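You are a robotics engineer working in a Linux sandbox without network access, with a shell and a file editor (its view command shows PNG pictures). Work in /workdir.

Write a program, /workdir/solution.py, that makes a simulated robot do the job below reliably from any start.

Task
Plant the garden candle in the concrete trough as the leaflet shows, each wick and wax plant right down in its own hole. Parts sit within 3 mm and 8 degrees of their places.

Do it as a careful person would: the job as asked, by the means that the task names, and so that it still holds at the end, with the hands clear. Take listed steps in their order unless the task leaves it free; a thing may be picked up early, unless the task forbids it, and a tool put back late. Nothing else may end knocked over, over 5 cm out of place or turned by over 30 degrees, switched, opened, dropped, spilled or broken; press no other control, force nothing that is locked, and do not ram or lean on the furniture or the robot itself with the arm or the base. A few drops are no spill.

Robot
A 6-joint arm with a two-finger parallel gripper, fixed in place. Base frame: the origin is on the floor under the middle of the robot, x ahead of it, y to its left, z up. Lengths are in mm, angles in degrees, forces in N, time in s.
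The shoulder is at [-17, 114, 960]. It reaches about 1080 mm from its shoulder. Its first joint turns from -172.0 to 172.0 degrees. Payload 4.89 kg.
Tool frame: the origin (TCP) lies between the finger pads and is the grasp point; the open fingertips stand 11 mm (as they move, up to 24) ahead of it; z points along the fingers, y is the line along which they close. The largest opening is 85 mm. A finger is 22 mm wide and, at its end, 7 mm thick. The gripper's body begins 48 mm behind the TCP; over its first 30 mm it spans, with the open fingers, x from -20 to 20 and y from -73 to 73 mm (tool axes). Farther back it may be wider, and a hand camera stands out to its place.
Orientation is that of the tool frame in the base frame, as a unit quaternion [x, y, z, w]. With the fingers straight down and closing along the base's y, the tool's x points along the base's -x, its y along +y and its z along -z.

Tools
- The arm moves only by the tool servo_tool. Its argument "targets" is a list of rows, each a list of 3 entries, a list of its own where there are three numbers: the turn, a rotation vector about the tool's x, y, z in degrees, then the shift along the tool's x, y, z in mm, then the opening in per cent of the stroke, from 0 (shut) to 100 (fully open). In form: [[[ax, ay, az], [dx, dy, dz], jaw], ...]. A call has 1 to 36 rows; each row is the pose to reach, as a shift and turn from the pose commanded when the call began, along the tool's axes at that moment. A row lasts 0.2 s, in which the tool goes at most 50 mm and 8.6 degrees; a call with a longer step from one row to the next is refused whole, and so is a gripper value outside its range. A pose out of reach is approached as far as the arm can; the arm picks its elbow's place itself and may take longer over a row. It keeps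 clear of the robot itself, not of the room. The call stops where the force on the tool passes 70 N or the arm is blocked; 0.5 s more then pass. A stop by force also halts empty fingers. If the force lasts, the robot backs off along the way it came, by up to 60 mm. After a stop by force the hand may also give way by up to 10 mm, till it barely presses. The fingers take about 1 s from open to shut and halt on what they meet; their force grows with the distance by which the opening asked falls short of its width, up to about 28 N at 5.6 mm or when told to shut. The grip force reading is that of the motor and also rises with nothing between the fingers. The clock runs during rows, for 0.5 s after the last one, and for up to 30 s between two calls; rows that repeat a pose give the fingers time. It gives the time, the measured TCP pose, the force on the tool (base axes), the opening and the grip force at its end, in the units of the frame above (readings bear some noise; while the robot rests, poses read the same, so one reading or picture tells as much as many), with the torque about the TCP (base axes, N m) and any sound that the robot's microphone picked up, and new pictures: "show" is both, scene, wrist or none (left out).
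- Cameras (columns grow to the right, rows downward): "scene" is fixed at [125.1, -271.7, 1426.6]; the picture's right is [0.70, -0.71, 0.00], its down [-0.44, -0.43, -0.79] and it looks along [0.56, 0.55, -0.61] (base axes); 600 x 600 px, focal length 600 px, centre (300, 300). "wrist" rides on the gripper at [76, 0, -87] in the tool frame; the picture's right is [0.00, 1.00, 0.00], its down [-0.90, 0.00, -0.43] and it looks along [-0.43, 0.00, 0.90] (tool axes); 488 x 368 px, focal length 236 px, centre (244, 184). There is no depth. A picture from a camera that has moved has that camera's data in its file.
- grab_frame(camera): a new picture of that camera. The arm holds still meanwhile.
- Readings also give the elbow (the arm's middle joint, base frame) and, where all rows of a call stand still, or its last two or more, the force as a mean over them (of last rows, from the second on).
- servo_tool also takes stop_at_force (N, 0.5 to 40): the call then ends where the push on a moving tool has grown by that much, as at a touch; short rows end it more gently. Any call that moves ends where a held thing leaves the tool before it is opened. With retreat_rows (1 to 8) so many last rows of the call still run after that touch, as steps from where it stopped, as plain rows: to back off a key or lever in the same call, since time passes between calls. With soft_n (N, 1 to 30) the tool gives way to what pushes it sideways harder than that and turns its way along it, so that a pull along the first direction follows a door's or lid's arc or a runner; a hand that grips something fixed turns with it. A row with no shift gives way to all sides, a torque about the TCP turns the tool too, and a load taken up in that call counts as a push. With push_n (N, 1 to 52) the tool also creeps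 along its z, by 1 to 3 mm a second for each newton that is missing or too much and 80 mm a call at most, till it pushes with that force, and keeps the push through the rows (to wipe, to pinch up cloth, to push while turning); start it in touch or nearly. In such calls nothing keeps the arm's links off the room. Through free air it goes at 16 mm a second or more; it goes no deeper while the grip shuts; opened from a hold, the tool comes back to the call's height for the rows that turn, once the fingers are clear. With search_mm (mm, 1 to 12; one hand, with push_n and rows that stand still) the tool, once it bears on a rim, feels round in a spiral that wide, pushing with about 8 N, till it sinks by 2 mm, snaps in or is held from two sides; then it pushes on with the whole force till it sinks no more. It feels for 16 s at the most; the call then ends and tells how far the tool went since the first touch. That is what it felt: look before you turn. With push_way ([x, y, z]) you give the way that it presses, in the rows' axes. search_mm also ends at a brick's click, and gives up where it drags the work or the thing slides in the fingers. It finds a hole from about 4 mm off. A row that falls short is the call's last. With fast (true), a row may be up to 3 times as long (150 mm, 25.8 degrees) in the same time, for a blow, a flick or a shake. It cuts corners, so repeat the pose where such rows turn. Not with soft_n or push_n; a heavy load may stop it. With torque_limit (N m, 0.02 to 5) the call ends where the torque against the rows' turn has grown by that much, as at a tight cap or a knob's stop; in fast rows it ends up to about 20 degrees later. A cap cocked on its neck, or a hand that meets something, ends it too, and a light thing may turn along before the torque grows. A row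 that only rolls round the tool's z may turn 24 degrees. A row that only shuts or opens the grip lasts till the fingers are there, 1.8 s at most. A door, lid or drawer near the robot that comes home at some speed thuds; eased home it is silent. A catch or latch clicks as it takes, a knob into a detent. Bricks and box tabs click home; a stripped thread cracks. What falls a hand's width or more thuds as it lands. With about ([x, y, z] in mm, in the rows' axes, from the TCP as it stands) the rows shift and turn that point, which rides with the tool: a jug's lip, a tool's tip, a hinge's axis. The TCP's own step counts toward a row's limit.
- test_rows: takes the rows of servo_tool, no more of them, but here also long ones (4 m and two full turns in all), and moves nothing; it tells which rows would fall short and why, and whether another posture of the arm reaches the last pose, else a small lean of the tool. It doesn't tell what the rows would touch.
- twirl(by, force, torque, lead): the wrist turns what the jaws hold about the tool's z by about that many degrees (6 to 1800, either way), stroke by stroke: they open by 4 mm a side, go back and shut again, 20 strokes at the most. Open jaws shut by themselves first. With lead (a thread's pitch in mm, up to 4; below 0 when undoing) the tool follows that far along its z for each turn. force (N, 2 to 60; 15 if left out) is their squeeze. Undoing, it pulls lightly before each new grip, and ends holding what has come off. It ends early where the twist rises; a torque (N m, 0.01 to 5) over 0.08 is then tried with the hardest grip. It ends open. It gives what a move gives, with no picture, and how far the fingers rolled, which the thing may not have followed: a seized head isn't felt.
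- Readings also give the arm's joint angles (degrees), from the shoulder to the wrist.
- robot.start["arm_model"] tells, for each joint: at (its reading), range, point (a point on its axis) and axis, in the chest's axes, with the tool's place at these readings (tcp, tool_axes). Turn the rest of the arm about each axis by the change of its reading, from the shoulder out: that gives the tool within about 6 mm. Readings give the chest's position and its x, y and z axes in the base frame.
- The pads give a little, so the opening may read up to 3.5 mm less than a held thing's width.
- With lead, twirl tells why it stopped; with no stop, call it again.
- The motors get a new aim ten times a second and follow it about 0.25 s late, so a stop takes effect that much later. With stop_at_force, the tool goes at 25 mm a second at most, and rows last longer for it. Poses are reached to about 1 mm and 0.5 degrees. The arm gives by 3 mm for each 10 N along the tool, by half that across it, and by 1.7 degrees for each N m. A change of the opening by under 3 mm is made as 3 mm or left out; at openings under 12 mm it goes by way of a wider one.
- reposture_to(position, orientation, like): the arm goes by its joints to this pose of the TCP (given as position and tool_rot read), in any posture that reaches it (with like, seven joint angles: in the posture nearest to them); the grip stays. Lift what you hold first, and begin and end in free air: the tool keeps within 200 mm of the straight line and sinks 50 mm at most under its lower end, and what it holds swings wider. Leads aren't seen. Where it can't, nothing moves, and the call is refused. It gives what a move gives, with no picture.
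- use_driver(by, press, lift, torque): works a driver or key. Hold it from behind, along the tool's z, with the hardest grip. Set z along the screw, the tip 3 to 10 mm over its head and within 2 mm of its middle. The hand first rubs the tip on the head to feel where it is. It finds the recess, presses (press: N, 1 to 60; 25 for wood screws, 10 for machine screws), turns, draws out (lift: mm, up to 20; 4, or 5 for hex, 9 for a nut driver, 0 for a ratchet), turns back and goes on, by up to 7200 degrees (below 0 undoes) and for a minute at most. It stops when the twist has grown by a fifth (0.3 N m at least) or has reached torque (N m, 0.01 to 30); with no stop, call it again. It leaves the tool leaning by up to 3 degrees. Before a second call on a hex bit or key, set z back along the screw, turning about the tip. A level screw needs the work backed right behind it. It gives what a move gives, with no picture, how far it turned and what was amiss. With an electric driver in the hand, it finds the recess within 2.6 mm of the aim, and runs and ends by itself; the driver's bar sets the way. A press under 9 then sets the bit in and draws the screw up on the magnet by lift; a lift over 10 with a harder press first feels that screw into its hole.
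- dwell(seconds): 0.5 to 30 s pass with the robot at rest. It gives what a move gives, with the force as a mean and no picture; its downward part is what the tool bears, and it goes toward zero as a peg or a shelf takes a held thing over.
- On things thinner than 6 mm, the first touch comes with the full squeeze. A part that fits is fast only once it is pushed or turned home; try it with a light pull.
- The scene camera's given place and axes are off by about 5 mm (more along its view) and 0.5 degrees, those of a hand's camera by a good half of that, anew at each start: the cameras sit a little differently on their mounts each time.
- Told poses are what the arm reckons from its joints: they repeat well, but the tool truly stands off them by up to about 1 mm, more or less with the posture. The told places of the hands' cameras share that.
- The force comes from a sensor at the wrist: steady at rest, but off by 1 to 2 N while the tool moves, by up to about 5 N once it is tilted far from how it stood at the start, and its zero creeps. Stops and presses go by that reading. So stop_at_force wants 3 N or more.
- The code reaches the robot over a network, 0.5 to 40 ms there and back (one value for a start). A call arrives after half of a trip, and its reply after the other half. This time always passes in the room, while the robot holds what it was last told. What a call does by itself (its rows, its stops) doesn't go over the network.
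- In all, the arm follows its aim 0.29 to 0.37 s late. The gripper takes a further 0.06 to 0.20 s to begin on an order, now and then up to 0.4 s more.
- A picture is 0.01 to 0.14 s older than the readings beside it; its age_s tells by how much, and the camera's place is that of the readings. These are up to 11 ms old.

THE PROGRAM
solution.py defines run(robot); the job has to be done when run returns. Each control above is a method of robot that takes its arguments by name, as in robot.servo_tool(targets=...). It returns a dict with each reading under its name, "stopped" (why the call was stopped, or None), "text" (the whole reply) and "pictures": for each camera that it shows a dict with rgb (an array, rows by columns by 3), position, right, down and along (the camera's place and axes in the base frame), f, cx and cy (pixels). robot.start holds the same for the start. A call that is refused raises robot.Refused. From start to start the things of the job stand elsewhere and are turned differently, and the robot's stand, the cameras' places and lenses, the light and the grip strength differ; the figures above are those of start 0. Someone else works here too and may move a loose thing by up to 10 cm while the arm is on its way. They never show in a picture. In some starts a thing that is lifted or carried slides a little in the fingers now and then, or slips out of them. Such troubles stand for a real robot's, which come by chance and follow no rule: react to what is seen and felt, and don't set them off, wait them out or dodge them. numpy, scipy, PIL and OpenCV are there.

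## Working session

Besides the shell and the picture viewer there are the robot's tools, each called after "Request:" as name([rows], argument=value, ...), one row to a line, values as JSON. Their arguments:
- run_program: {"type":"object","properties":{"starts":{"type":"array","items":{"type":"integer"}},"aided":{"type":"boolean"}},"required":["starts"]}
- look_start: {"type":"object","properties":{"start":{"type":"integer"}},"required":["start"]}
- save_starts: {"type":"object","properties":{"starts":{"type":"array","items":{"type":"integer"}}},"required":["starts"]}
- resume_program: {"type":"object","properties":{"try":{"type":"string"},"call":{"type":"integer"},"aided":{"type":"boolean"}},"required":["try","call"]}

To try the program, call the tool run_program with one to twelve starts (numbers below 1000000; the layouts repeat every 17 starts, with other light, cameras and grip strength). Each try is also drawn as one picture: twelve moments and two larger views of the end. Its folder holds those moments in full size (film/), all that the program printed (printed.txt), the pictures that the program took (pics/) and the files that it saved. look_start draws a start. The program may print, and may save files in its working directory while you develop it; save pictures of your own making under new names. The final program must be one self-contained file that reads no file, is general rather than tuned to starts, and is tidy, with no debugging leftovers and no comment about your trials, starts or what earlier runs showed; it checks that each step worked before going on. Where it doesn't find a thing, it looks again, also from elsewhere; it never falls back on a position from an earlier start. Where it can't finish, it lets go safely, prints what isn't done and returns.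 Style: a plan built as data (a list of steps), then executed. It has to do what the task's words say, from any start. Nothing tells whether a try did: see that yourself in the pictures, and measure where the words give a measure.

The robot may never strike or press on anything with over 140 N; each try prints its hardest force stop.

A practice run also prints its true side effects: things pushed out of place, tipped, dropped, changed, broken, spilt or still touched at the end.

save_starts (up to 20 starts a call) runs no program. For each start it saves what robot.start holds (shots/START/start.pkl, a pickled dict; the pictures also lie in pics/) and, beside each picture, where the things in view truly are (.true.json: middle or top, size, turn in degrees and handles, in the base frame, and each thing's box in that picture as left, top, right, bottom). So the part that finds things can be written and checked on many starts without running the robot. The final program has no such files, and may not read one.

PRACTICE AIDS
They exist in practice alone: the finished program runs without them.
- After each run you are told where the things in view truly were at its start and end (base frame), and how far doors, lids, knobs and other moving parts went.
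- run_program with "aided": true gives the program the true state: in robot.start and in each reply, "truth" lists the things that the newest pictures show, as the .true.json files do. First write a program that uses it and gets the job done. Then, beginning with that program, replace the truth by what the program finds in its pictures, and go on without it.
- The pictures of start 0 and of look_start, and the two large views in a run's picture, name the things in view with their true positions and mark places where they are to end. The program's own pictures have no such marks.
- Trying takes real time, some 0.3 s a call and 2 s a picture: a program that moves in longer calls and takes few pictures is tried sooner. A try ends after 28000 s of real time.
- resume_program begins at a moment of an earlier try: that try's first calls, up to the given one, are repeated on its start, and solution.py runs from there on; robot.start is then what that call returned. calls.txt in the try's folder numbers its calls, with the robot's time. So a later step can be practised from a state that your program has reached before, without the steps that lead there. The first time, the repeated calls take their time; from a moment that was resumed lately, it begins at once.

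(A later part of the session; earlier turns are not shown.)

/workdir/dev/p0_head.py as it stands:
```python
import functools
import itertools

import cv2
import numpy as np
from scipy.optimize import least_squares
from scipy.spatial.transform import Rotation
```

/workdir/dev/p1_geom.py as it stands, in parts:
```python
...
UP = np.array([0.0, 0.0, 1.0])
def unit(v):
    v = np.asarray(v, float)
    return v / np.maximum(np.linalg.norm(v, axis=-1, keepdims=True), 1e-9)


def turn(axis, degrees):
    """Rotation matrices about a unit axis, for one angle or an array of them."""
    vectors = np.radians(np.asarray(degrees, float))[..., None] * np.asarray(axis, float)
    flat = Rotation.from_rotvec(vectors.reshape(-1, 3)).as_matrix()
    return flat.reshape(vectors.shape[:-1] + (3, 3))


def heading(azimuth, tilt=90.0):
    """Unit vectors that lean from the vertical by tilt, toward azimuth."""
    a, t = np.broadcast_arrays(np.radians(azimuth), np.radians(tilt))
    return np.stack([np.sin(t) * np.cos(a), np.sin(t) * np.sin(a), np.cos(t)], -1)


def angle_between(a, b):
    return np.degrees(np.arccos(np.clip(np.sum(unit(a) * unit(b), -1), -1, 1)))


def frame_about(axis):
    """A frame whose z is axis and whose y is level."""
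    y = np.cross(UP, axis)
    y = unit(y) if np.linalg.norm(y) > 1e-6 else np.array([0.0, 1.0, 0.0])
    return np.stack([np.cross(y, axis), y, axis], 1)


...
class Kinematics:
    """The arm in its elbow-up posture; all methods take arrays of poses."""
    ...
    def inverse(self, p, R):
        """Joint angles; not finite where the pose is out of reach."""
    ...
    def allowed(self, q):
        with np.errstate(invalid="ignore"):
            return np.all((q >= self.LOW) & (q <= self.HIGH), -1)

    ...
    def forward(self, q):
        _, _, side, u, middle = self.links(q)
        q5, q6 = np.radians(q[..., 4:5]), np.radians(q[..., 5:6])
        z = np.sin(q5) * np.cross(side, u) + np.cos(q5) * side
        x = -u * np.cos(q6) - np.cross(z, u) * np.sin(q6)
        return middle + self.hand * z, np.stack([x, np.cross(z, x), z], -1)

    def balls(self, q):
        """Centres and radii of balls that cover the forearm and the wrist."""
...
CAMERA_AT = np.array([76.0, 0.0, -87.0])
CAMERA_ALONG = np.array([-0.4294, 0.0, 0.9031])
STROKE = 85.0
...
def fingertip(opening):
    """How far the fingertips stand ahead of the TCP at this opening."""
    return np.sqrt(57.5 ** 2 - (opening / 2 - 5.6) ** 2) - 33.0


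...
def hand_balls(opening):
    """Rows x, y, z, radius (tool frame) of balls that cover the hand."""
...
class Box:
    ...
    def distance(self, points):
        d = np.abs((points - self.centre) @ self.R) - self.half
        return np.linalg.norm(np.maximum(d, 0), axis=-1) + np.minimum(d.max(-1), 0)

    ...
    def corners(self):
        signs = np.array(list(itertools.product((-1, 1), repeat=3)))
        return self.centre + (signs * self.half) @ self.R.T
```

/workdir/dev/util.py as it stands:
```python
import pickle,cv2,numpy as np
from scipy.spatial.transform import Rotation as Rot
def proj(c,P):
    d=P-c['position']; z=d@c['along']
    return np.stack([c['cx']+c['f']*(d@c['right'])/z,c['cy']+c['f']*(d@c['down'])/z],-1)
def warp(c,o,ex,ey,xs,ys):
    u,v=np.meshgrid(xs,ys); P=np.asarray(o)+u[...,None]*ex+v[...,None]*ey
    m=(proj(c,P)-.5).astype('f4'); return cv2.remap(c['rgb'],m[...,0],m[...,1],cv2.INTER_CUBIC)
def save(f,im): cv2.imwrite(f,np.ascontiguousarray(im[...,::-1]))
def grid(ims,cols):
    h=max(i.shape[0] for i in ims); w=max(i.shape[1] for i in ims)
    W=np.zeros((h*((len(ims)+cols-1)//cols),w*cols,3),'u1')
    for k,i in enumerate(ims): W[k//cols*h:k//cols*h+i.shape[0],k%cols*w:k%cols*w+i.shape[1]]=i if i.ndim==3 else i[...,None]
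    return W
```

View /workdir/pics/m.png

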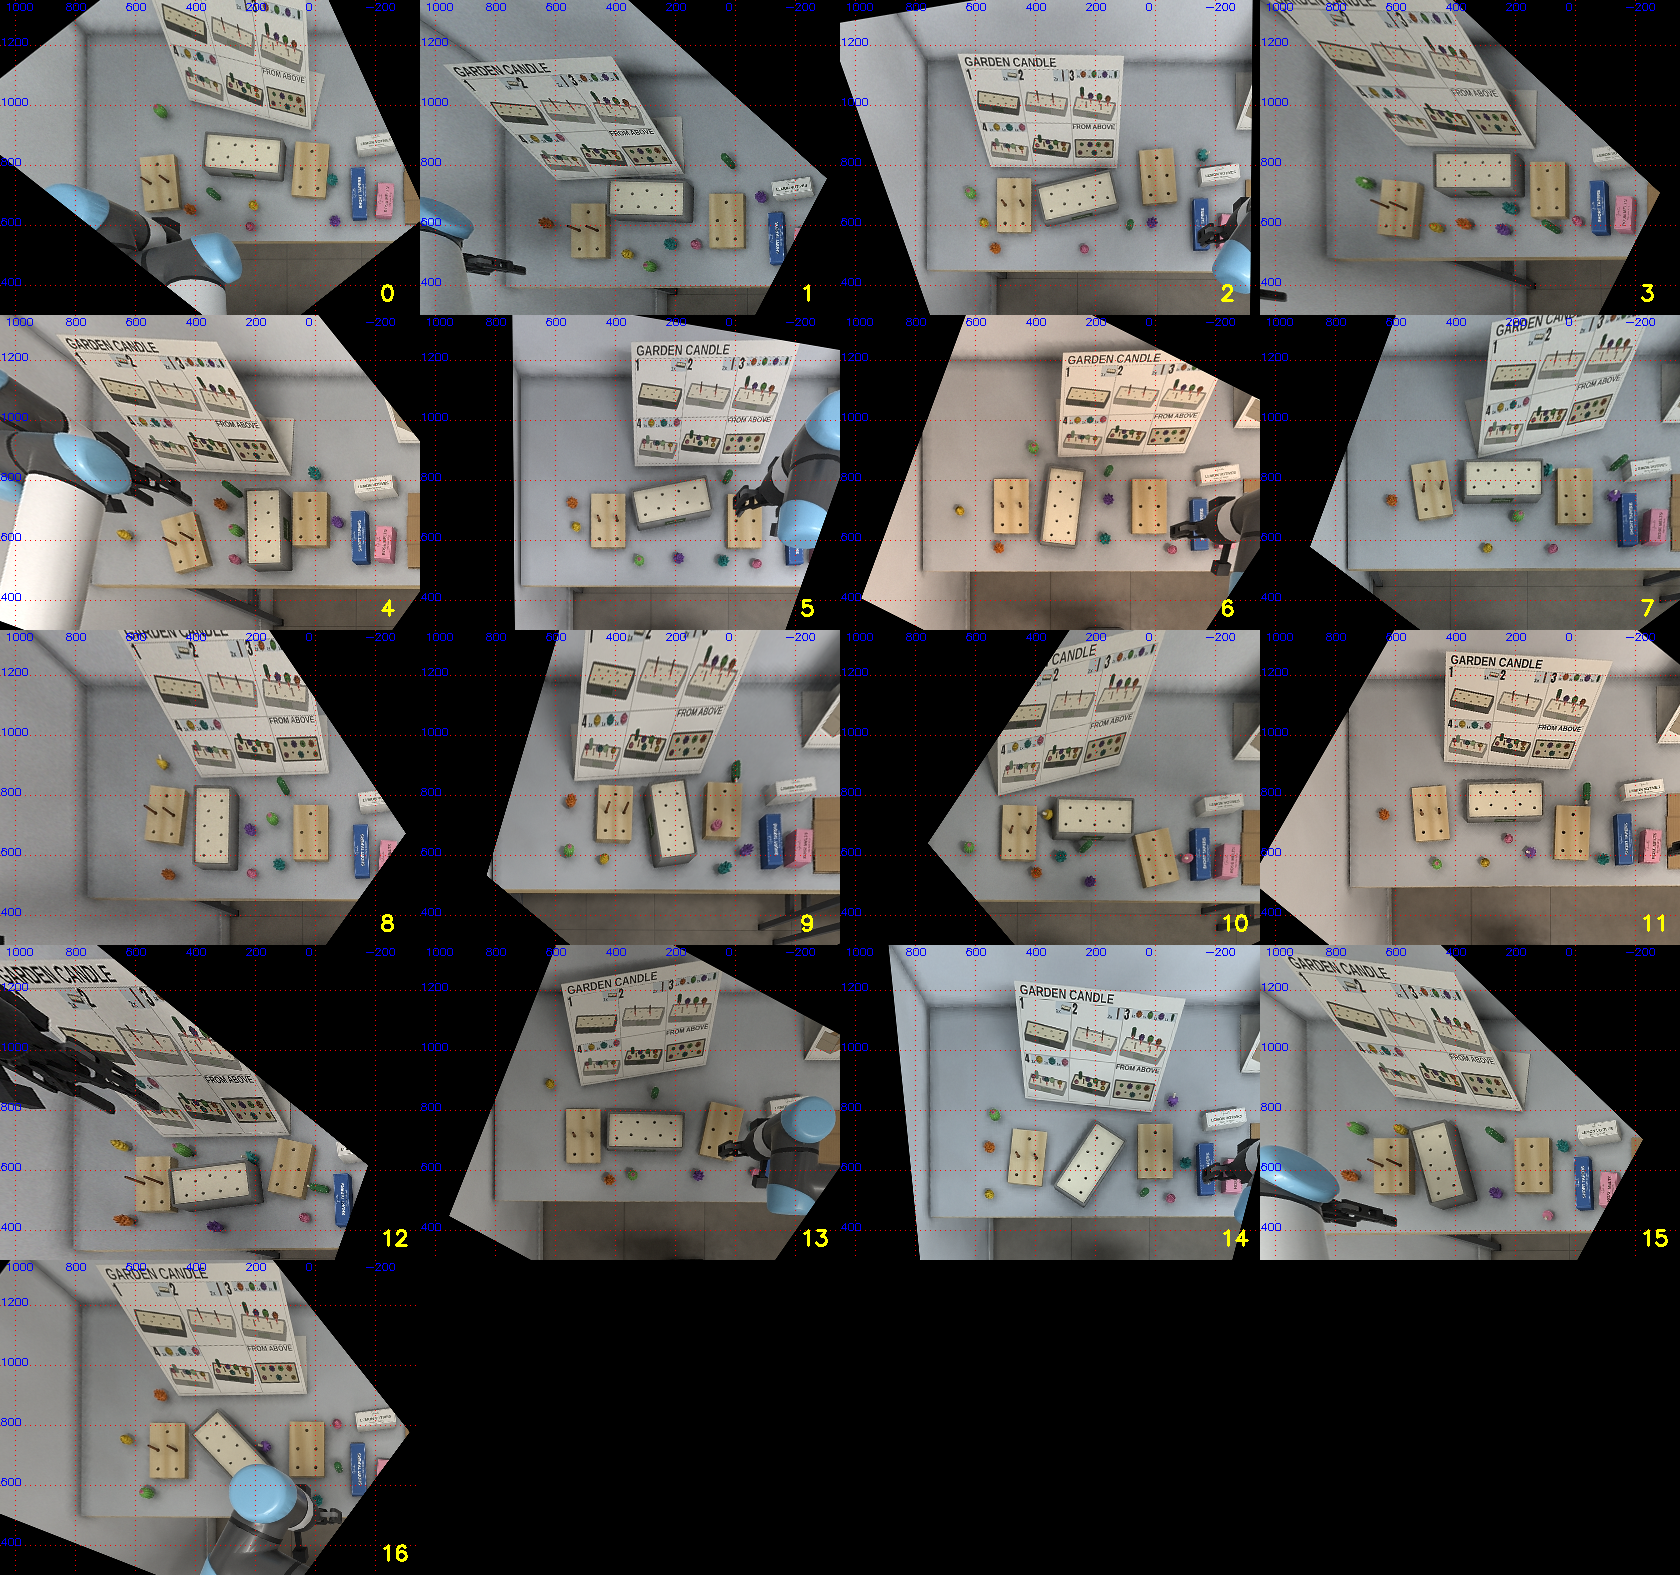

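```bash
cd /workdir
cat > dev/p3_arm.py <<'EOF'
# ---------------------------------------------------------------- the arm

class Trouble(Exception):
    """A step did not come out as planned."""


class Arm:
    """Moves the tool through poses given in the base frame."""

    def __init__(self, robot):
        self.robot = robot
        self.kin = Kinematics(robot.start)
        self.opening = min(STROKE, robot.start["width"])
        self.note(robot.start)

    def note(self, reply):
        self.reply = reply
        self.p = np.array(reply["position"], float)
        self.R = Rotation.from_quat(reply["tool_rot"]).as_matrix()
        self.q = np.delete(np.array(reply["joint angles"], float), 2)
        self.width = reply["width"]
        self.force = np.array(reply["ft_force"], float)
        return reply

    def send(self, poses, **options):
        jaw = float(np.clip(100 * self.opening / STROKE, 0, 100))
        rows = [[Rotation.from_matrix(self.R.T @ R).as_rotvec(degrees=True).tolist(),
                 (self.R.T @ (p - self.p)).tolist(), jaw] for p, R in poses]
        return self.note(self.robot.servo_tool(targets=rows, **options))

    def follow(self, poses, show=None):
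        """Runs through close-spaced poses; false if the robot stopped on the way."""
        while poses:
            count = 1
            while count < min(len(poses), 36) and (poses[count][1] * self.R).sum() > -0.85:
                count += 1
            now, poses = poses[:count], poses[count:]
            options = {"show": show} if show and not poses else {}
            if self.send(now, **options)["stopped"]:
                return False
        return True

    def line(self, p, R=None, step=25.0):
        """Poses on the straight way to p and R."""
        R = self.R if R is None else R
        vector = Rotation.from_matrix(self.R.T @ R).as_rotvec()
        count = int(max(np.linalg.norm(p - self.p) / step, np.degrees(np.linalg.norm(vector)) / 6)) + 1
        return [(self.p + k * (p - self.p), self.R @ Rotation.from_rotvec(k * vector).as_matrix())
                for k in np.arange(1, count + 1) / count]

    def sweep(self, corners, pace=1.0):
        """Poses along straight lines in joint space, slower at the corners."""
        poses = []
        for a, b in zip(corners, corners[1:]):
            p, R = self.kin.forward(np.linspace(a, b, 41))
            shifts = np.linalg.norm(np.diff(p, axis=0), axis=1) / 44
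            turns = Rotation.from_matrix(R[:-1].transpose(0, 2, 1) @ R[1:]).magnitude() / np.radians(7.8)
            cost = np.concatenate([[0], np.cumsum(np.maximum(shifts, turns) / pace + 1e-6)])
            count = int(cost[-1] + 1) + 1
            marks = np.cumsum(np.r_[0.5, np.ones(count - 2), 0.5])
            share = np.interp(marks / marks[-1] * cost[-1], cost, np.linspace(0, 1, 41))
            poses += list(zip(*self.kin.forward(a + share[:, None] * (b - a))))
        return poses

    def grip(self, opening, show=None):
        self.opening = opening
        return self.send([(self.p, self.R)], **({"show": show} if show else {}))
EOF
cat > dev/x_world.py <<'EOF'
import pickle, time
TABLE=740.
class Rec:
    def __init__(s,robot):
        s.r=robot; s.start=robot.start; s.log=[robot.start]; s.Refused=robot.Refused; s.tag=''
    def __getattr__(s,n):
        f=getattr(s.r,n)
        def g(**k):
            o=f(**k); o['tag']=s.tag; s.log.append(o)
            x=[l for l in o['text'].split('\n') if l.split(':')[0] not in ('clock','position','tool_rot','ft_force','torque','width','finger_force','elbow','chest position','chest axes','joint angles',"joints allow a turn about the tool's z of")]
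            print('#%d'%(len(s.log)-1),s.tag,o['clock'],o['position'],'F',o['ft_force'],'w',o['width'],o['finger_force'],o['stopped'] or '',x or '')
            return o
        return g
    def truth(s,name):
        for o in s.log[::-1]:
            for t in o.get('truth') or []:
                if name in t['name']: return t
    def save(s): pickle.dump(s.log,open('log.pkl','wb'))
def truth_boxes(r,leaf,wall):
    T={}
    for o in r.log:
        for t in o.get('truth') or []:
            if 'size' in t and 'leaflet' not in t['name']: T[t['name']+(str(t['centre'][1]>250) if 'board' in t['name'] else str(round(t['centre'][1]/30)) if 'wick' in t['name'] else '')]=t
    B={n:Box(t['centre'],turn(UP,t['yaw']),np.array(t['size'])/2) for n,t in T.items()}
    Rl=turn(UP,leaf[2]); F=Rl@turn([1.,0,0],-25)
    B['leaf']=Box(np.array([leaf[0],leaf[1],740])-96*Rl[:,1]+F@[0,40,146],F,[212,42,148])
    B['table']=Box([800,0,640],np.eye(3),[900,2000,100]); B['wall']=Box([800,wall+100,1000],np.eye(3),[2000,100,1000])
    return B
def clear(kin,B,q,opening=85):
    p,R=kin.forward(q); h=hand_balls(opening); P=p[...,None,:]+h[:,:3]@np.swapaxes(R,-1,-2)
    c,r=kin.balls(q); P=np.concatenate([P,c],-2); r=np.concatenate([h[:,3],r])
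    return np.min([(b.distance(P)-r).min(-1) for b in B.values()],0)
def travel(a,B,q,show=None,opening=85):
    for H in (0,860,900,950,1000,1050,1100):
        def lift(x):
            x=x.copy()
            while a.kin.forward(x)[0][2]<H: x[[1,3]]-=1
            return x
        C=[a.q,lift(a.q),lift(q),q] if H else [a.q,q]
        C=[C[0]]+[y for x,y in zip(C,C[1:]) if np.abs(x-y).max()>.01]
        Q=np.concatenate([np.linspace(x,y,25) for x,y in zip(C,C[1:])])
        cl=clear(a.kin,B,Q,opening)
        if cl.min()>=min(20,cl[0]-1,cl[-1]-1): break
    return a.follow(a.sweep(C),show)
def view_pose(kin,B,target,az,tilt,dist,margin=10):
    along=-heading(az,tilt); F=frame_about(along)
    Rc=np.stack([[0,1,0],np.cross(CAMERA_ALONG,[0,1,0]),CAMERA_ALONG],1)
    R=F@turn(UP,np.arange(0,360,10.))@Rc.T
    p=np.array(target)-along*dist-R@CAMERA_AT
    q=kin.inverse(p,R); ok=kin.allowed(q)
    if not ok.any(): return None
    q=q[ok]; cl=clear(kin,B,q); q=q[cl>margin]
    return q if len(q) else None
EOF
cat > dev/e3.py <<'EOF'
def run(robot):
    r=Rec(robot); a=Arm(r); D=np.diag([-1.,1,-1])
    for y in (0,500):
        a.follow(a.sweep([a.q,a.kin.inverse(np.array([520.,y,1040]),D)]),'wrist')
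    B=truth_boxes(r,(946,120,-89),700); print(list(B))
    t=r.truth('trough')
    r.tag='trough'
    for az,tilt,dist,q6 in [(180,25,230,0),(180,0,200,0),(180,45,200,0),(90,25,200,-90),(0,15,220,170),(270,25,200,90),(225,35,170,45),(135,35,170,-45),(180,25,300,-170)]:
        q=view_pose(a.kin,B,np.array(t['centre'])+[0,0,20],az,tilt,dist)
        if q is None: continue
        travel(a,B,q[np.abs(q[:,5]-q6).argmin()],'wrist')
    for n in ['orange','yellow','round','purple','teal','pink','tall']:
        t=r.truth(n); r.tag=n; k=0
        for az,tilt in [(0,0),(90,45),(130,65),(160,40),(180,72),(205,60),(235,45),(270,60),(320,35),(20,35)]:
            for dist in (150,170,200):
                q=view_pose(a.kin,B,t['centre'],az,tilt,dist)
                if q is not None: break
            if q is None: continue
            travel(a,B,q[np.abs(q-a.q).sum(1).argmin()],'wrist')
    r.save()
EOF
cat dev/p0_head.py dev/p1_geom.py dev/p3_arm.py dev/x_world.py dev/e3.py > solution.py
```

```text
(no output)
```

Request:
run_program(starts=[5], aided=true)

```text
start 5: the program ran to its end; ended at 294 s after 87 calls; force stops 0; side effects: none; picture: runs/006_start5/film.png
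truly, at the start (base frame, mm): concrete candle trough middle [713.0, 207.0, 763.0], turned -79.0 degrees; tall wax cactus middle [790.0, 28.0, 775.0], turned 53.0 degrees; purple wax rosette middle [533.0, 184.0, 759.0], turned -36.0 degrees; round wax cactus middle [524.0, 313.0, 764.0], turned 25.0 degrees; orange wax rosette middle [715.0, 532.0, 759.0], turned 176.0 degrees; pink wax bloom middle [515.0, -75.0, 759.0], turned 35.0 degrees; teal wax rosette middle [525.0, 37.0, 759.0], turned 169.0 degrees; yellow wax bloom middle [636.0, 519.0, 759.0], turned 81.0 degrees; wooden tube wick middle [658.0, 444.0, 771.0], turned -90.0 degrees; wooden tube wick middle [658.0, 386.0, 771.0], turned -90.0 degrees; plant board middle [658.0, -35.0, 750.0], turned -90.0 degrees; blue taper box middle [598.0, -200.0, 753.0], turned 2.0 degrees; pink melt box middle [573.0, -285.0, 757.0], turned -4.0 degrees; garden candle leaflet middle [946.0, 120.0, 873.0], turned -89.0 degrees
truly, at the end (base frame, mm): concrete candle trough middle [713.0, 207.0, 763.0], turned -79.0 degrees; tall wax cactus middle [790.0, 28.0, 775.0], turned 53.0 degrees; purple wax rosette middle [533.0, 184.0, 759.0], turned -36.0 degrees; round wax cactus middle [524.0, 313.0, 764.0], turned 25.0 degrees; orange wax rosette middle [715.0, 532.0, 759.0], turned 176.0 degrees; pink wax bloom middle [515.0, -75.0, 759.0], turned 35.0 degrees; teal wax rosette middle [525.0, 37.0, 759.0], turned 169.0 degrees; yellow wax bloom middle [636.0, 519.0, 759.0], turned 81.0 degrees; wooden tube wick middle [658.0, 444.0, 771.0], turned -90.0 degrees; wooden tube wick middle [658.0, 386.0, 771.0], turned -90.0 degrees; garden candle leaflet middle [946.0, 120.0, 873.0], turned -89.0 degrees; plant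 board middle [658.0, -35.0, 750.0], turned -90.0 degrees; white votive box middle [758.0, -255.0, 760.0], turned -82.0 degrees; blue taper box middle [598.0, -200.0, 753.0], turned 2.0 degrees; plant board middle [658.0, 415.0, 750.0], turned -90.0 degrees; pink melt box middle [573.0, -285.0, 757.0], turned -4.0 degrees
truly, parts that move: brown carton left bottom flap turns from 90 (shut) to 0 (open) degrees: 0 at the start, 0 to 0 on the way, 0 at the end; brown carton left wall turns from 90 (shut) to 0 (open) degrees: 2 at the start, 2 to 2 on the way, 2 at the end; brown carton front bottom flap turns from 90 (shut) to 0 (open) degrees: 0 at the start, 0 to 0 on the way, 0 at the end; brown carton left top flap turns from 90 (shut) to 0 (open) degrees: 0 at the start, 0 to 0 on the way, 0 at the end
4.6, 801.4] F [0.5, 0.7, 0.8] w 85.2 0.1  
#54 purple 183.4 [524.8, 177.0, 807.7] F [-0.1, -0.1, 1.0] w 85.2 0.1  
#55 purple 185.4 [528.2, 193.6, 807.8] F [0.1, -0.1, 0.4] w 85.2 0.1  
#56 teal 189.0 [497.6, 51.9, 797.4] F [0.5, 0.5, 0.2] w 85.2 0.0  
#57 teal 194.4 [491.6, 48.3, 859.4] F [0.4, 0.6, 0.0] w 85.2 0.0  
#58 teal 198.7 [509.1, 45.4, 805.9] F [-0.1, 0.7, -0.4] w 85.2 0.1  
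#59 teal 201.7 [515.1, 57.4, 803.3] F [-0.6, 0.6, -0.5] w 85.2 0.1  
#60 teal 204.8 [519.1, 70.7, 795.1] F [-0.2, 0.9, 0.0] w 85.2 0.1  
#61 teal 208.1 [496.0, 56.9, 794.3] F [0.8, 1.5, 0.5] w 85.2 0.1  
#62 teal 211.3 [493.5, 48.7, 795.9] F [0.7, 1.4, 0.9] w 85.2 0.1  
#63 teal 214.7 [493.5, 38.9, 797.2] F [0.9, 0.8, 0.8] w 85.2 0.1  
#64 teal 218.0 [519.3, 18.5, 805.1] F [0.5, 0.6, 1.0] w 85.2 0.0  
#65 teal 221.4 [526.1, 43.6, 808.4] F [0.4, 0.0, 0.1] w 85.2 0.1  
#66 teal 223.3 [522.6, 61.2, 802.6] F [-1.0, -0.1, -0.3] w 85.2 0.0  
#67 pink 228.1 [530.1, -48.0, 797.5] F [-0.3, 0.3, 0.0] w 85.2 0.2  
#68 pink 233.6 [530.5, -66.4, 805.0] F [-0.6, -0.1, -0.3] w 85.2 0.0  
#69 pink 236.8 [505.8, -54.4, 803.7] F [0.0, 1.1, 0.3] w 85.2 0.2  
#70 pink 241.2 [509.2, -41.8, 795.3] F [-0.3, 1.0, -0.4] w 85.2 0.1  
#71 pink 244.5 [496.3, -62.1, 816.8] F [0.1, 1.2, 0.5] w 85.2 0.1  ["out of reach, approached as far as the arm can: row 12 (row 12: the arm would meet the robot's body; short by 8.0 mm and 0.0 degrees)"]
#72 pink 246.2 [490.9, -69.1, 801.2] F [0.6, 1.4, 0.2] w 85.2 0.1  
#73 pink 248.6 [487.5, -71.9, 800.6] F [0.6, 1.0, 0.5] w 85.2 0.1  
#74 pink 251.7 [509.7, -93.0, 805.2] F [1.0, 0.2, 1.0] w 85.2 0.1  
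#75 pink 255.1 [520.1, -66.0, 808.0] F [-0.3, -0.2, 0.2] w 85.2 0.0  
#76 pink 257.0 [517.5, -42.8, 796.6] F [-0.6, -0.1, -0.6] w 85.2 0.1  
#77 tall 260.6 [770.1, 52.2, 813.9] F [0.2, 0.7, -0.2] w 85.2 0.0  
#78 tall 266.2 [767.2, 42.6, 860.5] F [-0.1, 0.7, 0.2] w 85.2 0.1  
#79 tall 269.7 [774.7, 36.2, 821.7] F [-0.4, 0.1, 0.4] w 85.2 0.0  
#80 tall 272.2 [771.5, 41.3, 818.5] F [0.2, 0.5, 0.0] w 85.2 0.1  
#81 tall 275.4 [772.4, 8.3, 818.5] F [1.0, 1.2, 0.8] w 85.2 0.0  
#82 tall 279.0 [761.9, 17.6, 814.6] F [1.2, 1.4, 0.6] w 85.2 0.1  
#83 tall 282.1 [774.6, 20.6, 821.9] F [0.6, 0.7, 0.7] w 85.2 0.1  
#84 tall 284.8 [767.0, 31.4, 819.4] F [0.5, 0.3, 0.9] w 85.2 0.0  
#85 tall 287.6 [779.3, 8.1, 819.4] F [0.1, 0.8, 0.8] w 85.2 0.1  
#86 tall 290.9 [784.3, 26.0, 824.5] F [0.4, 0.6, 0.5] w 85.2 0.0  
#87 tall 294.3 [792.7, 60.0, 812.5] F [-0.1, -0.1, -0.3] w 85.2 0.0
```

```bash
cd /workdir; d=$(ls -d runs/*_start5|tail -1); cut -c1-200 $d/printed.txt | awk 'NR<5 || NR%12==0'; grep -c . $d/printed.txt; grep -v "0.[0-9]  *$" $d/printed.txt | cut -c1-300| head
```

```text
#1  1.3 [519.9, 0.1, 1039.5] F [0.1, 0.4, 0.1] w 85.2 0.1  
#2  4.8 [519.8, 499.9, 1039.6] F [0.0, -0.4, -0.1] w 85.2 0.1  
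['concrete candle trough', 'tall wax cactus', 'purple wax rosette', 'round wax cactus', 'orange wax rosette', 'pink wax bloom', 'teal wax rosette', 'yellow wax bloom', 'wooden tube wick15', 'wooden tu
#3 trough 7.5 [690.4, 211.7, 903.8] F [-0.3, -0.2, -0.3] w 85.2 0.1  
#11 trough 34.8 [715.9, 246.2, 837.9] F [-0.2, 0.1, -0.3] w 85.2 0.0  
#23 yellow 77.5 [606.7, 508.0, 797.6] F [0.9, 0.6, 0.5] w 85.2 0.0  
#35 round 118.8 [495.2, 332.3, 798.9] F [0.1, 0.6, 0.0] w 85.2 0.0  
#47 purple 160.9 [527.7, 189.7, 808.8] F [-0.2, 0.1, -0.1] w 85.2 0.0  
#59 teal 201.7 [515.1, 57.4, 803.3] F [-0.6, 0.6, -0.5] w 85.2 0.1  
#71 pink 244.5 [496.3, -62.1, 816.8] F [0.1, 1.2, 0.5] w 85.2 0.1  ["out of reach, approached as far as the arm can: row 12 (row 12: the arm would meet the robot's body; short by 8.0 mm and 0.0 degree
#83 tall 282.1 [774.6, 20.6, 821.9] F [0.6, 0.7, 0.7] w 85.2 0.1  
88
['concrete candle trough', 'tall wax cactus', 'purple wax rosette', 'round wax cactus', 'orange wax rosette', 'pink wax bloom', 'teal wax rosette', 'yellow wax bloom', 'wooden tube wick15', 'wooden tube wick13', 'plant boardFalse', 'blue taper box', 'pink melt box', 'white votive box', 'plant boardT
#71 pink 244.5 [496.3, -62.1, 816.8] F [0.1, 1.2, 0.5] w 85.2 0.1  ["out of reach, approached as far as the arm can: row 12 (row 12: the arm would meet the robot's body; short by 8.0 mm and 0.0 degrees)"]
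```

```bash
cd /workdir; cat > /tmp/a.py <<'EOF'
import sys; sys.path.insert(0,'dev')
from util import *
exec(open('dev/p0_head.py').read()+open('dev/p1_geom.py').read())
L=pickle.load(open('runs/006_start5/log.pkl','rb'))
print(L[71]['joint angles'],L[70]['joint angles'],L[72]['joint angles'])
H0=np.array([[-82,27],[-27.5,27],[27.5,27],[82,27],[-95,-27],[-48,-15],[0,-27],[48,-15],[95,-27]],float)
def cam(o,x):
    c=o['pictures']['wrist']; Rc=np.stack([c['right'],c['down'],c['along']],1)
    R2=Rc@Rot.from_rotvec(np.radians(x[3:6])).as_matrix()
    return dict(c,position=c['position']+Rc@x[:3],right=R2[:,0],down=R2[:,1],along=R2[:,2],f=c['f']*(1+x[6]/100))
def measure(c,P):
    g=np.arange(-9,9.01,.25); u,v=np.meshgrid(g,g); r=np.hypot(u,v)
    for it in range(3):
        px=proj(c,P)
        if not(10<px[0]<478 and 10<px[1]<358): return None
        I=warp(c,P,np.array([1.,0,0]),np.array([0,1.,0]),g,g).mean(2)
        ring=I[(r>7.5)&(r<9)]; I0=np.median(ring)
        w=np.clip((.8-I/I0)/.25,0,1)*(r<(8.5 if it<2 else 6.5))
        if w.sum()<100: return None
        P=P+[(w*u).sum()/w.sum(),(w*v).sum()/w.sum(),0]
    d=2*np.sqrt(w.sum()/16/np.pi)
    if I0<110 or ring.min()<.75*I0 or not 7<d<10.5: return None
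    return proj(c,P),d
Rt=turn(UP,-79); P0=np.c_[H0,np.zeros(9)]@Rt.T+[713,207,780]
x=np.zeros(7); P=P0.copy()
for it in range(3):
    obs=[]
    for i in list(range(3,12))+list(range(12,88)):
        c=cam(L[i],x)
        for k in range(9):
            d=P[k]-c['position']
            if d@c['along']<50 or angle_between(-d,UP)>50: continue
            m=measure(c,P[k])
            if m: obs.append((i,k,*m))
    def res(v):
        P=np.c_[v[7:25].reshape(9,2),np.full(9,v[25])]; C={i:cam(L[i],v) for i in set(o[0] for o in obs)}
        return np.concatenate([proj(C[i],P[k])-px for i,k,px,d in obs]+[[v[6]*(100 if FIXF else .01)]])
    FIXF=it<2
    s=least_squares(res,np.r_[x,P[:,:2].ravel(),P[0,2]],loss='soft_l1',f_scale=.3); v=s.x; x=v[:7]; P=np.c_[v[7:25].reshape(9,2),np.full(9,v[25])]
    print(len(obs),'rms',s.fun.std().round(3),'x',x.round(2),'z',v[25].round(2),'dia',np.median([o[3] for o in obs]).round(2))
    if it==1: np.save('/tmp/x5.npy',x); print(((P-[713,207,780])@Rt)[:,:2].round(2).tolist())
r=s.fun[:-1].reshape(-1,2)
for i in sorted(set(o[0] for o in obs))[:22]:
    m=np.array([o[0]==i for o in obs]); print(i,m.sum(),r[m].mean(0).round(2),r[m].std(0).round(2))
EOF
python3 /tmp/a.py
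```

```text
[-30.6, 49.7, 0.0, 155.8, 258.5, 81.7, -55.7] [-7.0, 29.4, 0.0, 141.4, 195.8, 120.0, -55.1] [-44.4, 29.2, 0.0, 156.4, 213.6, 60.8, -85.5]Traceback (most recent call last):
  File "/tmp/a.py", line 29, in <module>
    c=cam(L[i],x)
  File "/tmp/a.py", line 8, in cam
    c=o['pictures']['wrist']; Rc=np.stack([c['right'],c['down'],c['along']],1)
      ~~~~~~~~~~~~~^^^^^^^^^
KeyError: 'wrist'
```

```bash
cd /workdir; sed -i 's/        c=cam(L\[i\],x)/        if not L[i]["pictures"]: continue\n        c=cam(L[i],x)/' /tmp/a.py; python3 /tmp/a.py; cp /tmp/a.py dev/t_bundle.py
```

```text
[-30.6, 49.7, 0.0, 155.8, 258.5, 81.7, -55.7] [-7.0, 29.4, 0.0, 141.4, 195.8, 120.0, -55.1] [-44.4, 29.2, 0.0, 156.4, 213.6, 60.8, -85.5]
69 rms 0.23 x [ 2.17  1.22  2.34 -0.12 -0.29  0.08 -0.  ] z 782.02 dia 9.16
69 rms 0.23 x [ 2.17  1.22  2.35 -0.12 -0.29  0.08 -0.  ] z 782.02 dia 8.97
[[-80.82, 25.96], [-27.26, 26.35], [27.13, 26.85], [80.44, 27.5], [-93.54, -27.75], [-47.19, -15.13], [0.29, -26.75], [47.58, -14.25], [94.05, -25.87]]
69 rms 0.227 x [ 2.22  1.22  1.95 -0.12 -0.29  0.04 -0.64] z 782.06 dia 8.97
3 9 [ 0.15 -0.11] [0.16 0.09]
4 7 [-0.04 -0.17] [0.15 0.13]
5 6 [-0.12 -0.32] [0.24 0.12]
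6 9 [-0.22  0.09] [0.16 0.06]
8 8 [-0.    0.22] [0.14 0.08]
9 8 [ 0.18 -0.23] [0.1  0.26]
10 7 [0.23 0.29] [0.22 0.13]
11 6 [-0.17 -0.06] [0.13 0.13]
12 9 [-0.04  0.11] [0.09 0.17]
```

```bash
cd /workdir; cat >> dev/util.py <<'EOF'
def cam(o,x):
    c=o['pictures']['wrist']; Rc=np.stack([c['right'],c['down'],c['along']],1)
    R2=Rc@Rot.from_rotvec(np.radians(x[3:6])).as_matrix()
    return dict(c,position=c['position']+Rc@x[:3],right=R2[:,0],down=R2[:,1],along=R2[:,2])
EOF
cat > /tmp/a.py <<'EOF'
import sys; sys.path.insert(0,'dev')
from util import *
exec(open('dev/p0_head.py').read()+open('dev/p1_geom.py').read())
L=pickle.load(open('runs/006_start5/log.pkl','rb')); x=np.load('/tmp/x5.npy')
out=[]
for n in ['orange','yellow','round','purple','teal','pink','tall']:
    t=[t for t in L[0]['truth'] if n in t['name']][0]; P=np.array(t['centre'])
    V=[cam(o,x) for o in L[1:] if o['tag']==n and o['pictures']]
    c=min(V,key=lambda c:abs(c['along'][2])); al=unit(P-c['position']); ex=unit(np.cross(al,UP)); ey=np.cross(ex,al)
    k=7 if n!='tall' else 5; h=175/k
    im=warp(c,P,ex,ey,np.arange(-h,h,1/k),np.arange(h,-h,-1/k)); cv2.putText(im,'%.0f'%angle_between(-al,UP),(2,14),0,.5,(255,0,0)); out.append(im)
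c=[cam(o,x) for o in L[1:] if o['tag']=='yellow' and o['pictures']][3]
out.append(cv2.resize(c['rgb'],(350,264)))
save('pics/m.png',grid(out,4))
EOF
python3 /tmp/a.py
```

```text
(no output)
```

View /workdir/pics/m.png

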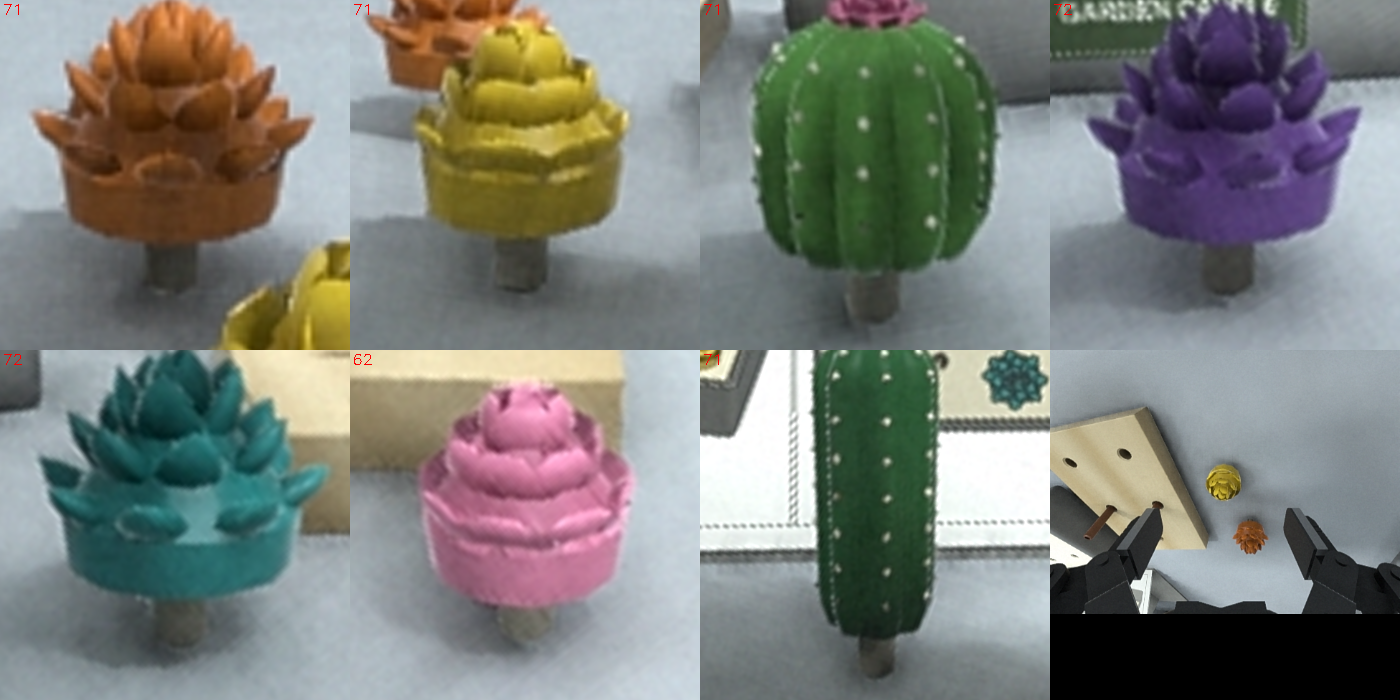

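```bash
cd /workdir
cat > dev/e4.py <<'EOF'
def run(robot):
    r=Rec(robot); a=Arm(r); D=np.diag([-1.,1,-1])
    a.follow(a.sweep([a.q,a.kin.inverse(np.array([520.,200,1040]),D)]),'wrist')
    B=truth_boxes(r,(946,120,-89),700)
    Rt=turn(UP,-79+.55); c=np.array([713,207,0.])
    def at(p,R,show=None):
        a.follow(a.line(np.array(p,float),R)); a.follow(a.line(np.array(p,float),R),show)
    for n,w,hole,tipz,off in [('purple',38,(-80.7,26.7),17.5,(0,0)),('pink',34,(27.2,26.7),17.5,(1,0)),('round',34,(-47.4,-14.7),22,(0,1.5)),('tall',24,(47.4,-14.7),40,(-2.5,0))]:
        t=r.truth(n); r.tag=n+' pick'; P=np.array(t['centre']); R=turn(UP,11.55)@D
        a.opening=w+14; p=np.r_[P[:2],740+tipz+fingertip(w)]
        a.follow(a.line(np.r_[a.p[:2],900])); a.follow(a.line(p+[0,0,60],R)); at(p,R,'wrist'); a.grip(0,'wrist')
        a.follow(a.line(p+[0,0,110]),'wrist'); print(r.truth(n))
        h=c+Rt@[*hole,0]+[*off,0]; z=783+tipz+fingertip(w)
        r.tag=n+' over'; a.follow(a.line(np.r_[h[:2],p[2]+110])); at(np.r_[h[:2],z+4],R,'wrist'); print(r.truth(n),h,z)
        r.tag=n+' down'; a.send(a.line(np.r_[h[:2],z-18],R,2),stop_at_force=4,show='wrist'); print(r.truth(n))
        if a.p[2]>z-8:
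            r.tag=n+' search'; a.send([(a.p,a.R)]*3,push_n=8,search_mm=5,show='wrist'); print(r.truth(n))
        r.tag=n+' push'; a.send([(a.p,a.R)]*8,push_n=15,show='wrist'); print(r.truth(n))
        a.grip(w+8,'wrist'); print(r.truth(n))
        r.tag=n+' probe'
        for hz in {'purple':(4.5,7,10,13,16,19,22,25),'pink':(2,7,10,13,16,19,22,25),'round':(3,12,18,22,26,30,33),'tall':(40,46,50,54)}[n]:
            a.follow(a.line(np.r_[h[:2]-off,783+hz+fingertip(w)],R)); print('tip over wax',hz); a.grip(0); a.grip(w+8)
        a.follow(a.line(a.p+[0,0,50]),'wrist'); print(r.truth(n))
        a.grip(0); r.tag=n+' top'; a.send(a.line(a.p-[0,0,60],R,3),stop_at_force=4); print('top',a.p[2]-fingertip(0))
        a.follow(a.line(a.p+[0,0,30]))
    r.tag='wax'; h=c+Rt@[94,5,0]; a.follow(a.line(np.r_[a.p[:2],900])); a.follow(a.line(np.r_[h[:2],900])); a.follow(a.line(np.r_[h[:2],815],turn(UP,11.55)@D))
    a.send(a.line(a.p-[0,0,20],R,1),stop_at_force=4); print('wax',a.p[2]-fingertip(0)); a.follow(a.line(a.p+[0,0,90]))
    r.tag='wick'; a.opening=30; p=np.array([658,386,775+fingertip(8)]); a.follow(a.line(p+[0,0,90])); at(p,R,'wrist'); a.grip(0,'wrist'); a.follow(a.line(p+[0,0,100]),'wrist')
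    h=c+Rt@[93.8,-26.8,0]; z=783+30+fingertip(8); a.follow(a.line(np.r_[h[:2],a.p[2]])); at(np.r_[h[:2],z+4],R,'wrist')
    a.send(a.line(np.r_[h[:2],z-27],R,2),stop_at_force=4,show='wrist'); print(z)
    a.send([(a.p,a.R)]*8,push_n=15,show='wrist'); a.grip(20); a.follow(a.line(a.p+[0,0,80]),'wrist'); print([t for t in r.log[-1]['truth'] if 'wick' in t['name']])
    r.save(); print('\n'*3000)
EOF
cat dev/p0_head.py dev/p1_geom.py dev/p3_arm.py dev/x_world.py dev/e4.py > solution.py
```

```text
(no output)
```

Request:
run_program(starts=[5], aided=true)

```text
start 5: the program ran to its end; ended at 274 s after 166 calls; force stops 0; side effects: none; picture: runs/007_start5/film.png
truly, at the start (base frame, mm): concrete candle trough middle [713.0, 207.0, 763.0], turned -79.0 degrees; tall wax cactus middle [790.0, 28.0, 775.0], turned 53.0 degrees; purple wax rosette middle [533.0, 184.0, 759.0], turned -36.0 degrees; round wax cactus middle [524.0, 313.0, 764.0], turned 25.0 degrees; orange wax rosette middle [715.0, 532.0, 759.0], turned 176.0 degrees; pink wax bloom middle [515.0, -75.0, 759.0], turned 35.0 degrees; teal wax rosette middle [525.0, 37.0, 759.0], turned 169.0 degrees; yellow wax bloom middle [636.0, 519.0, 759.0], turned 81.0 degrees; wooden tube wick middle [658.0, 444.0, 771.0], turned -90.0 degrees; wooden tube wick middle [658.0, 386.0, 771.0], turned -90.0 degrees; plant board middle [658.0, -35.0, 750.0], turned -90.0 degrees; blue taper box middle [598.0, -200.0, 753.0], turned 2.0 degrees; pink melt box middle [573.0, -285.0, 757.0], turned -4.0 degrees; garden candle leaflet middle [946.0, 120.0, 873.0], turned -89.0 degrees
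truly, at the end (base frame, mm): concrete candle trough middle [713.0, 207.0, 763.0], turned -79.0 degrees; tall wax cactus middle [708.0, 158.0, 803.0], turned 56.0 degrees; purple wax rosette middle [724.0, 290.0, 787.0], turned -34.0 degrees; round wax cactus middle [690.0, 251.0, 792.0], turned 27.0 degrees; orange wax rosette middle [715.0, 532.0, 759.0], turned 176.0 degrees; pink wax bloom middle [745.0, 186.0, 787.0], turned 27.0 degrees; teal wax rosette middle [525.0, 37.0, 759.0], turned 169.0 degrees; yellow wax bloom middle [636.0, 519.0, 759.0], turned 81.0 degrees; wooden tube wick middle [658.0, 444.0, 771.0], turned -90.0 degrees; wooden tube wick middle [705.0, 110.0, 792.0], turned -92.0 degrees; plant board middle [658.0, -35.0, 750.0], turned -90.0 degrees; garden candle leaflet middle [946.0, 120.0, 873.0], turned -89.0 degrees; plant board middle [658.0, 415.0, 750.0], turned -90.0 degrees; blue taper box middle [598.0, -200.0, 753.0], turned 2.0 degrees; white votive box middle [758.0, -255.0, 760.0], turned -82.0 degrees
```

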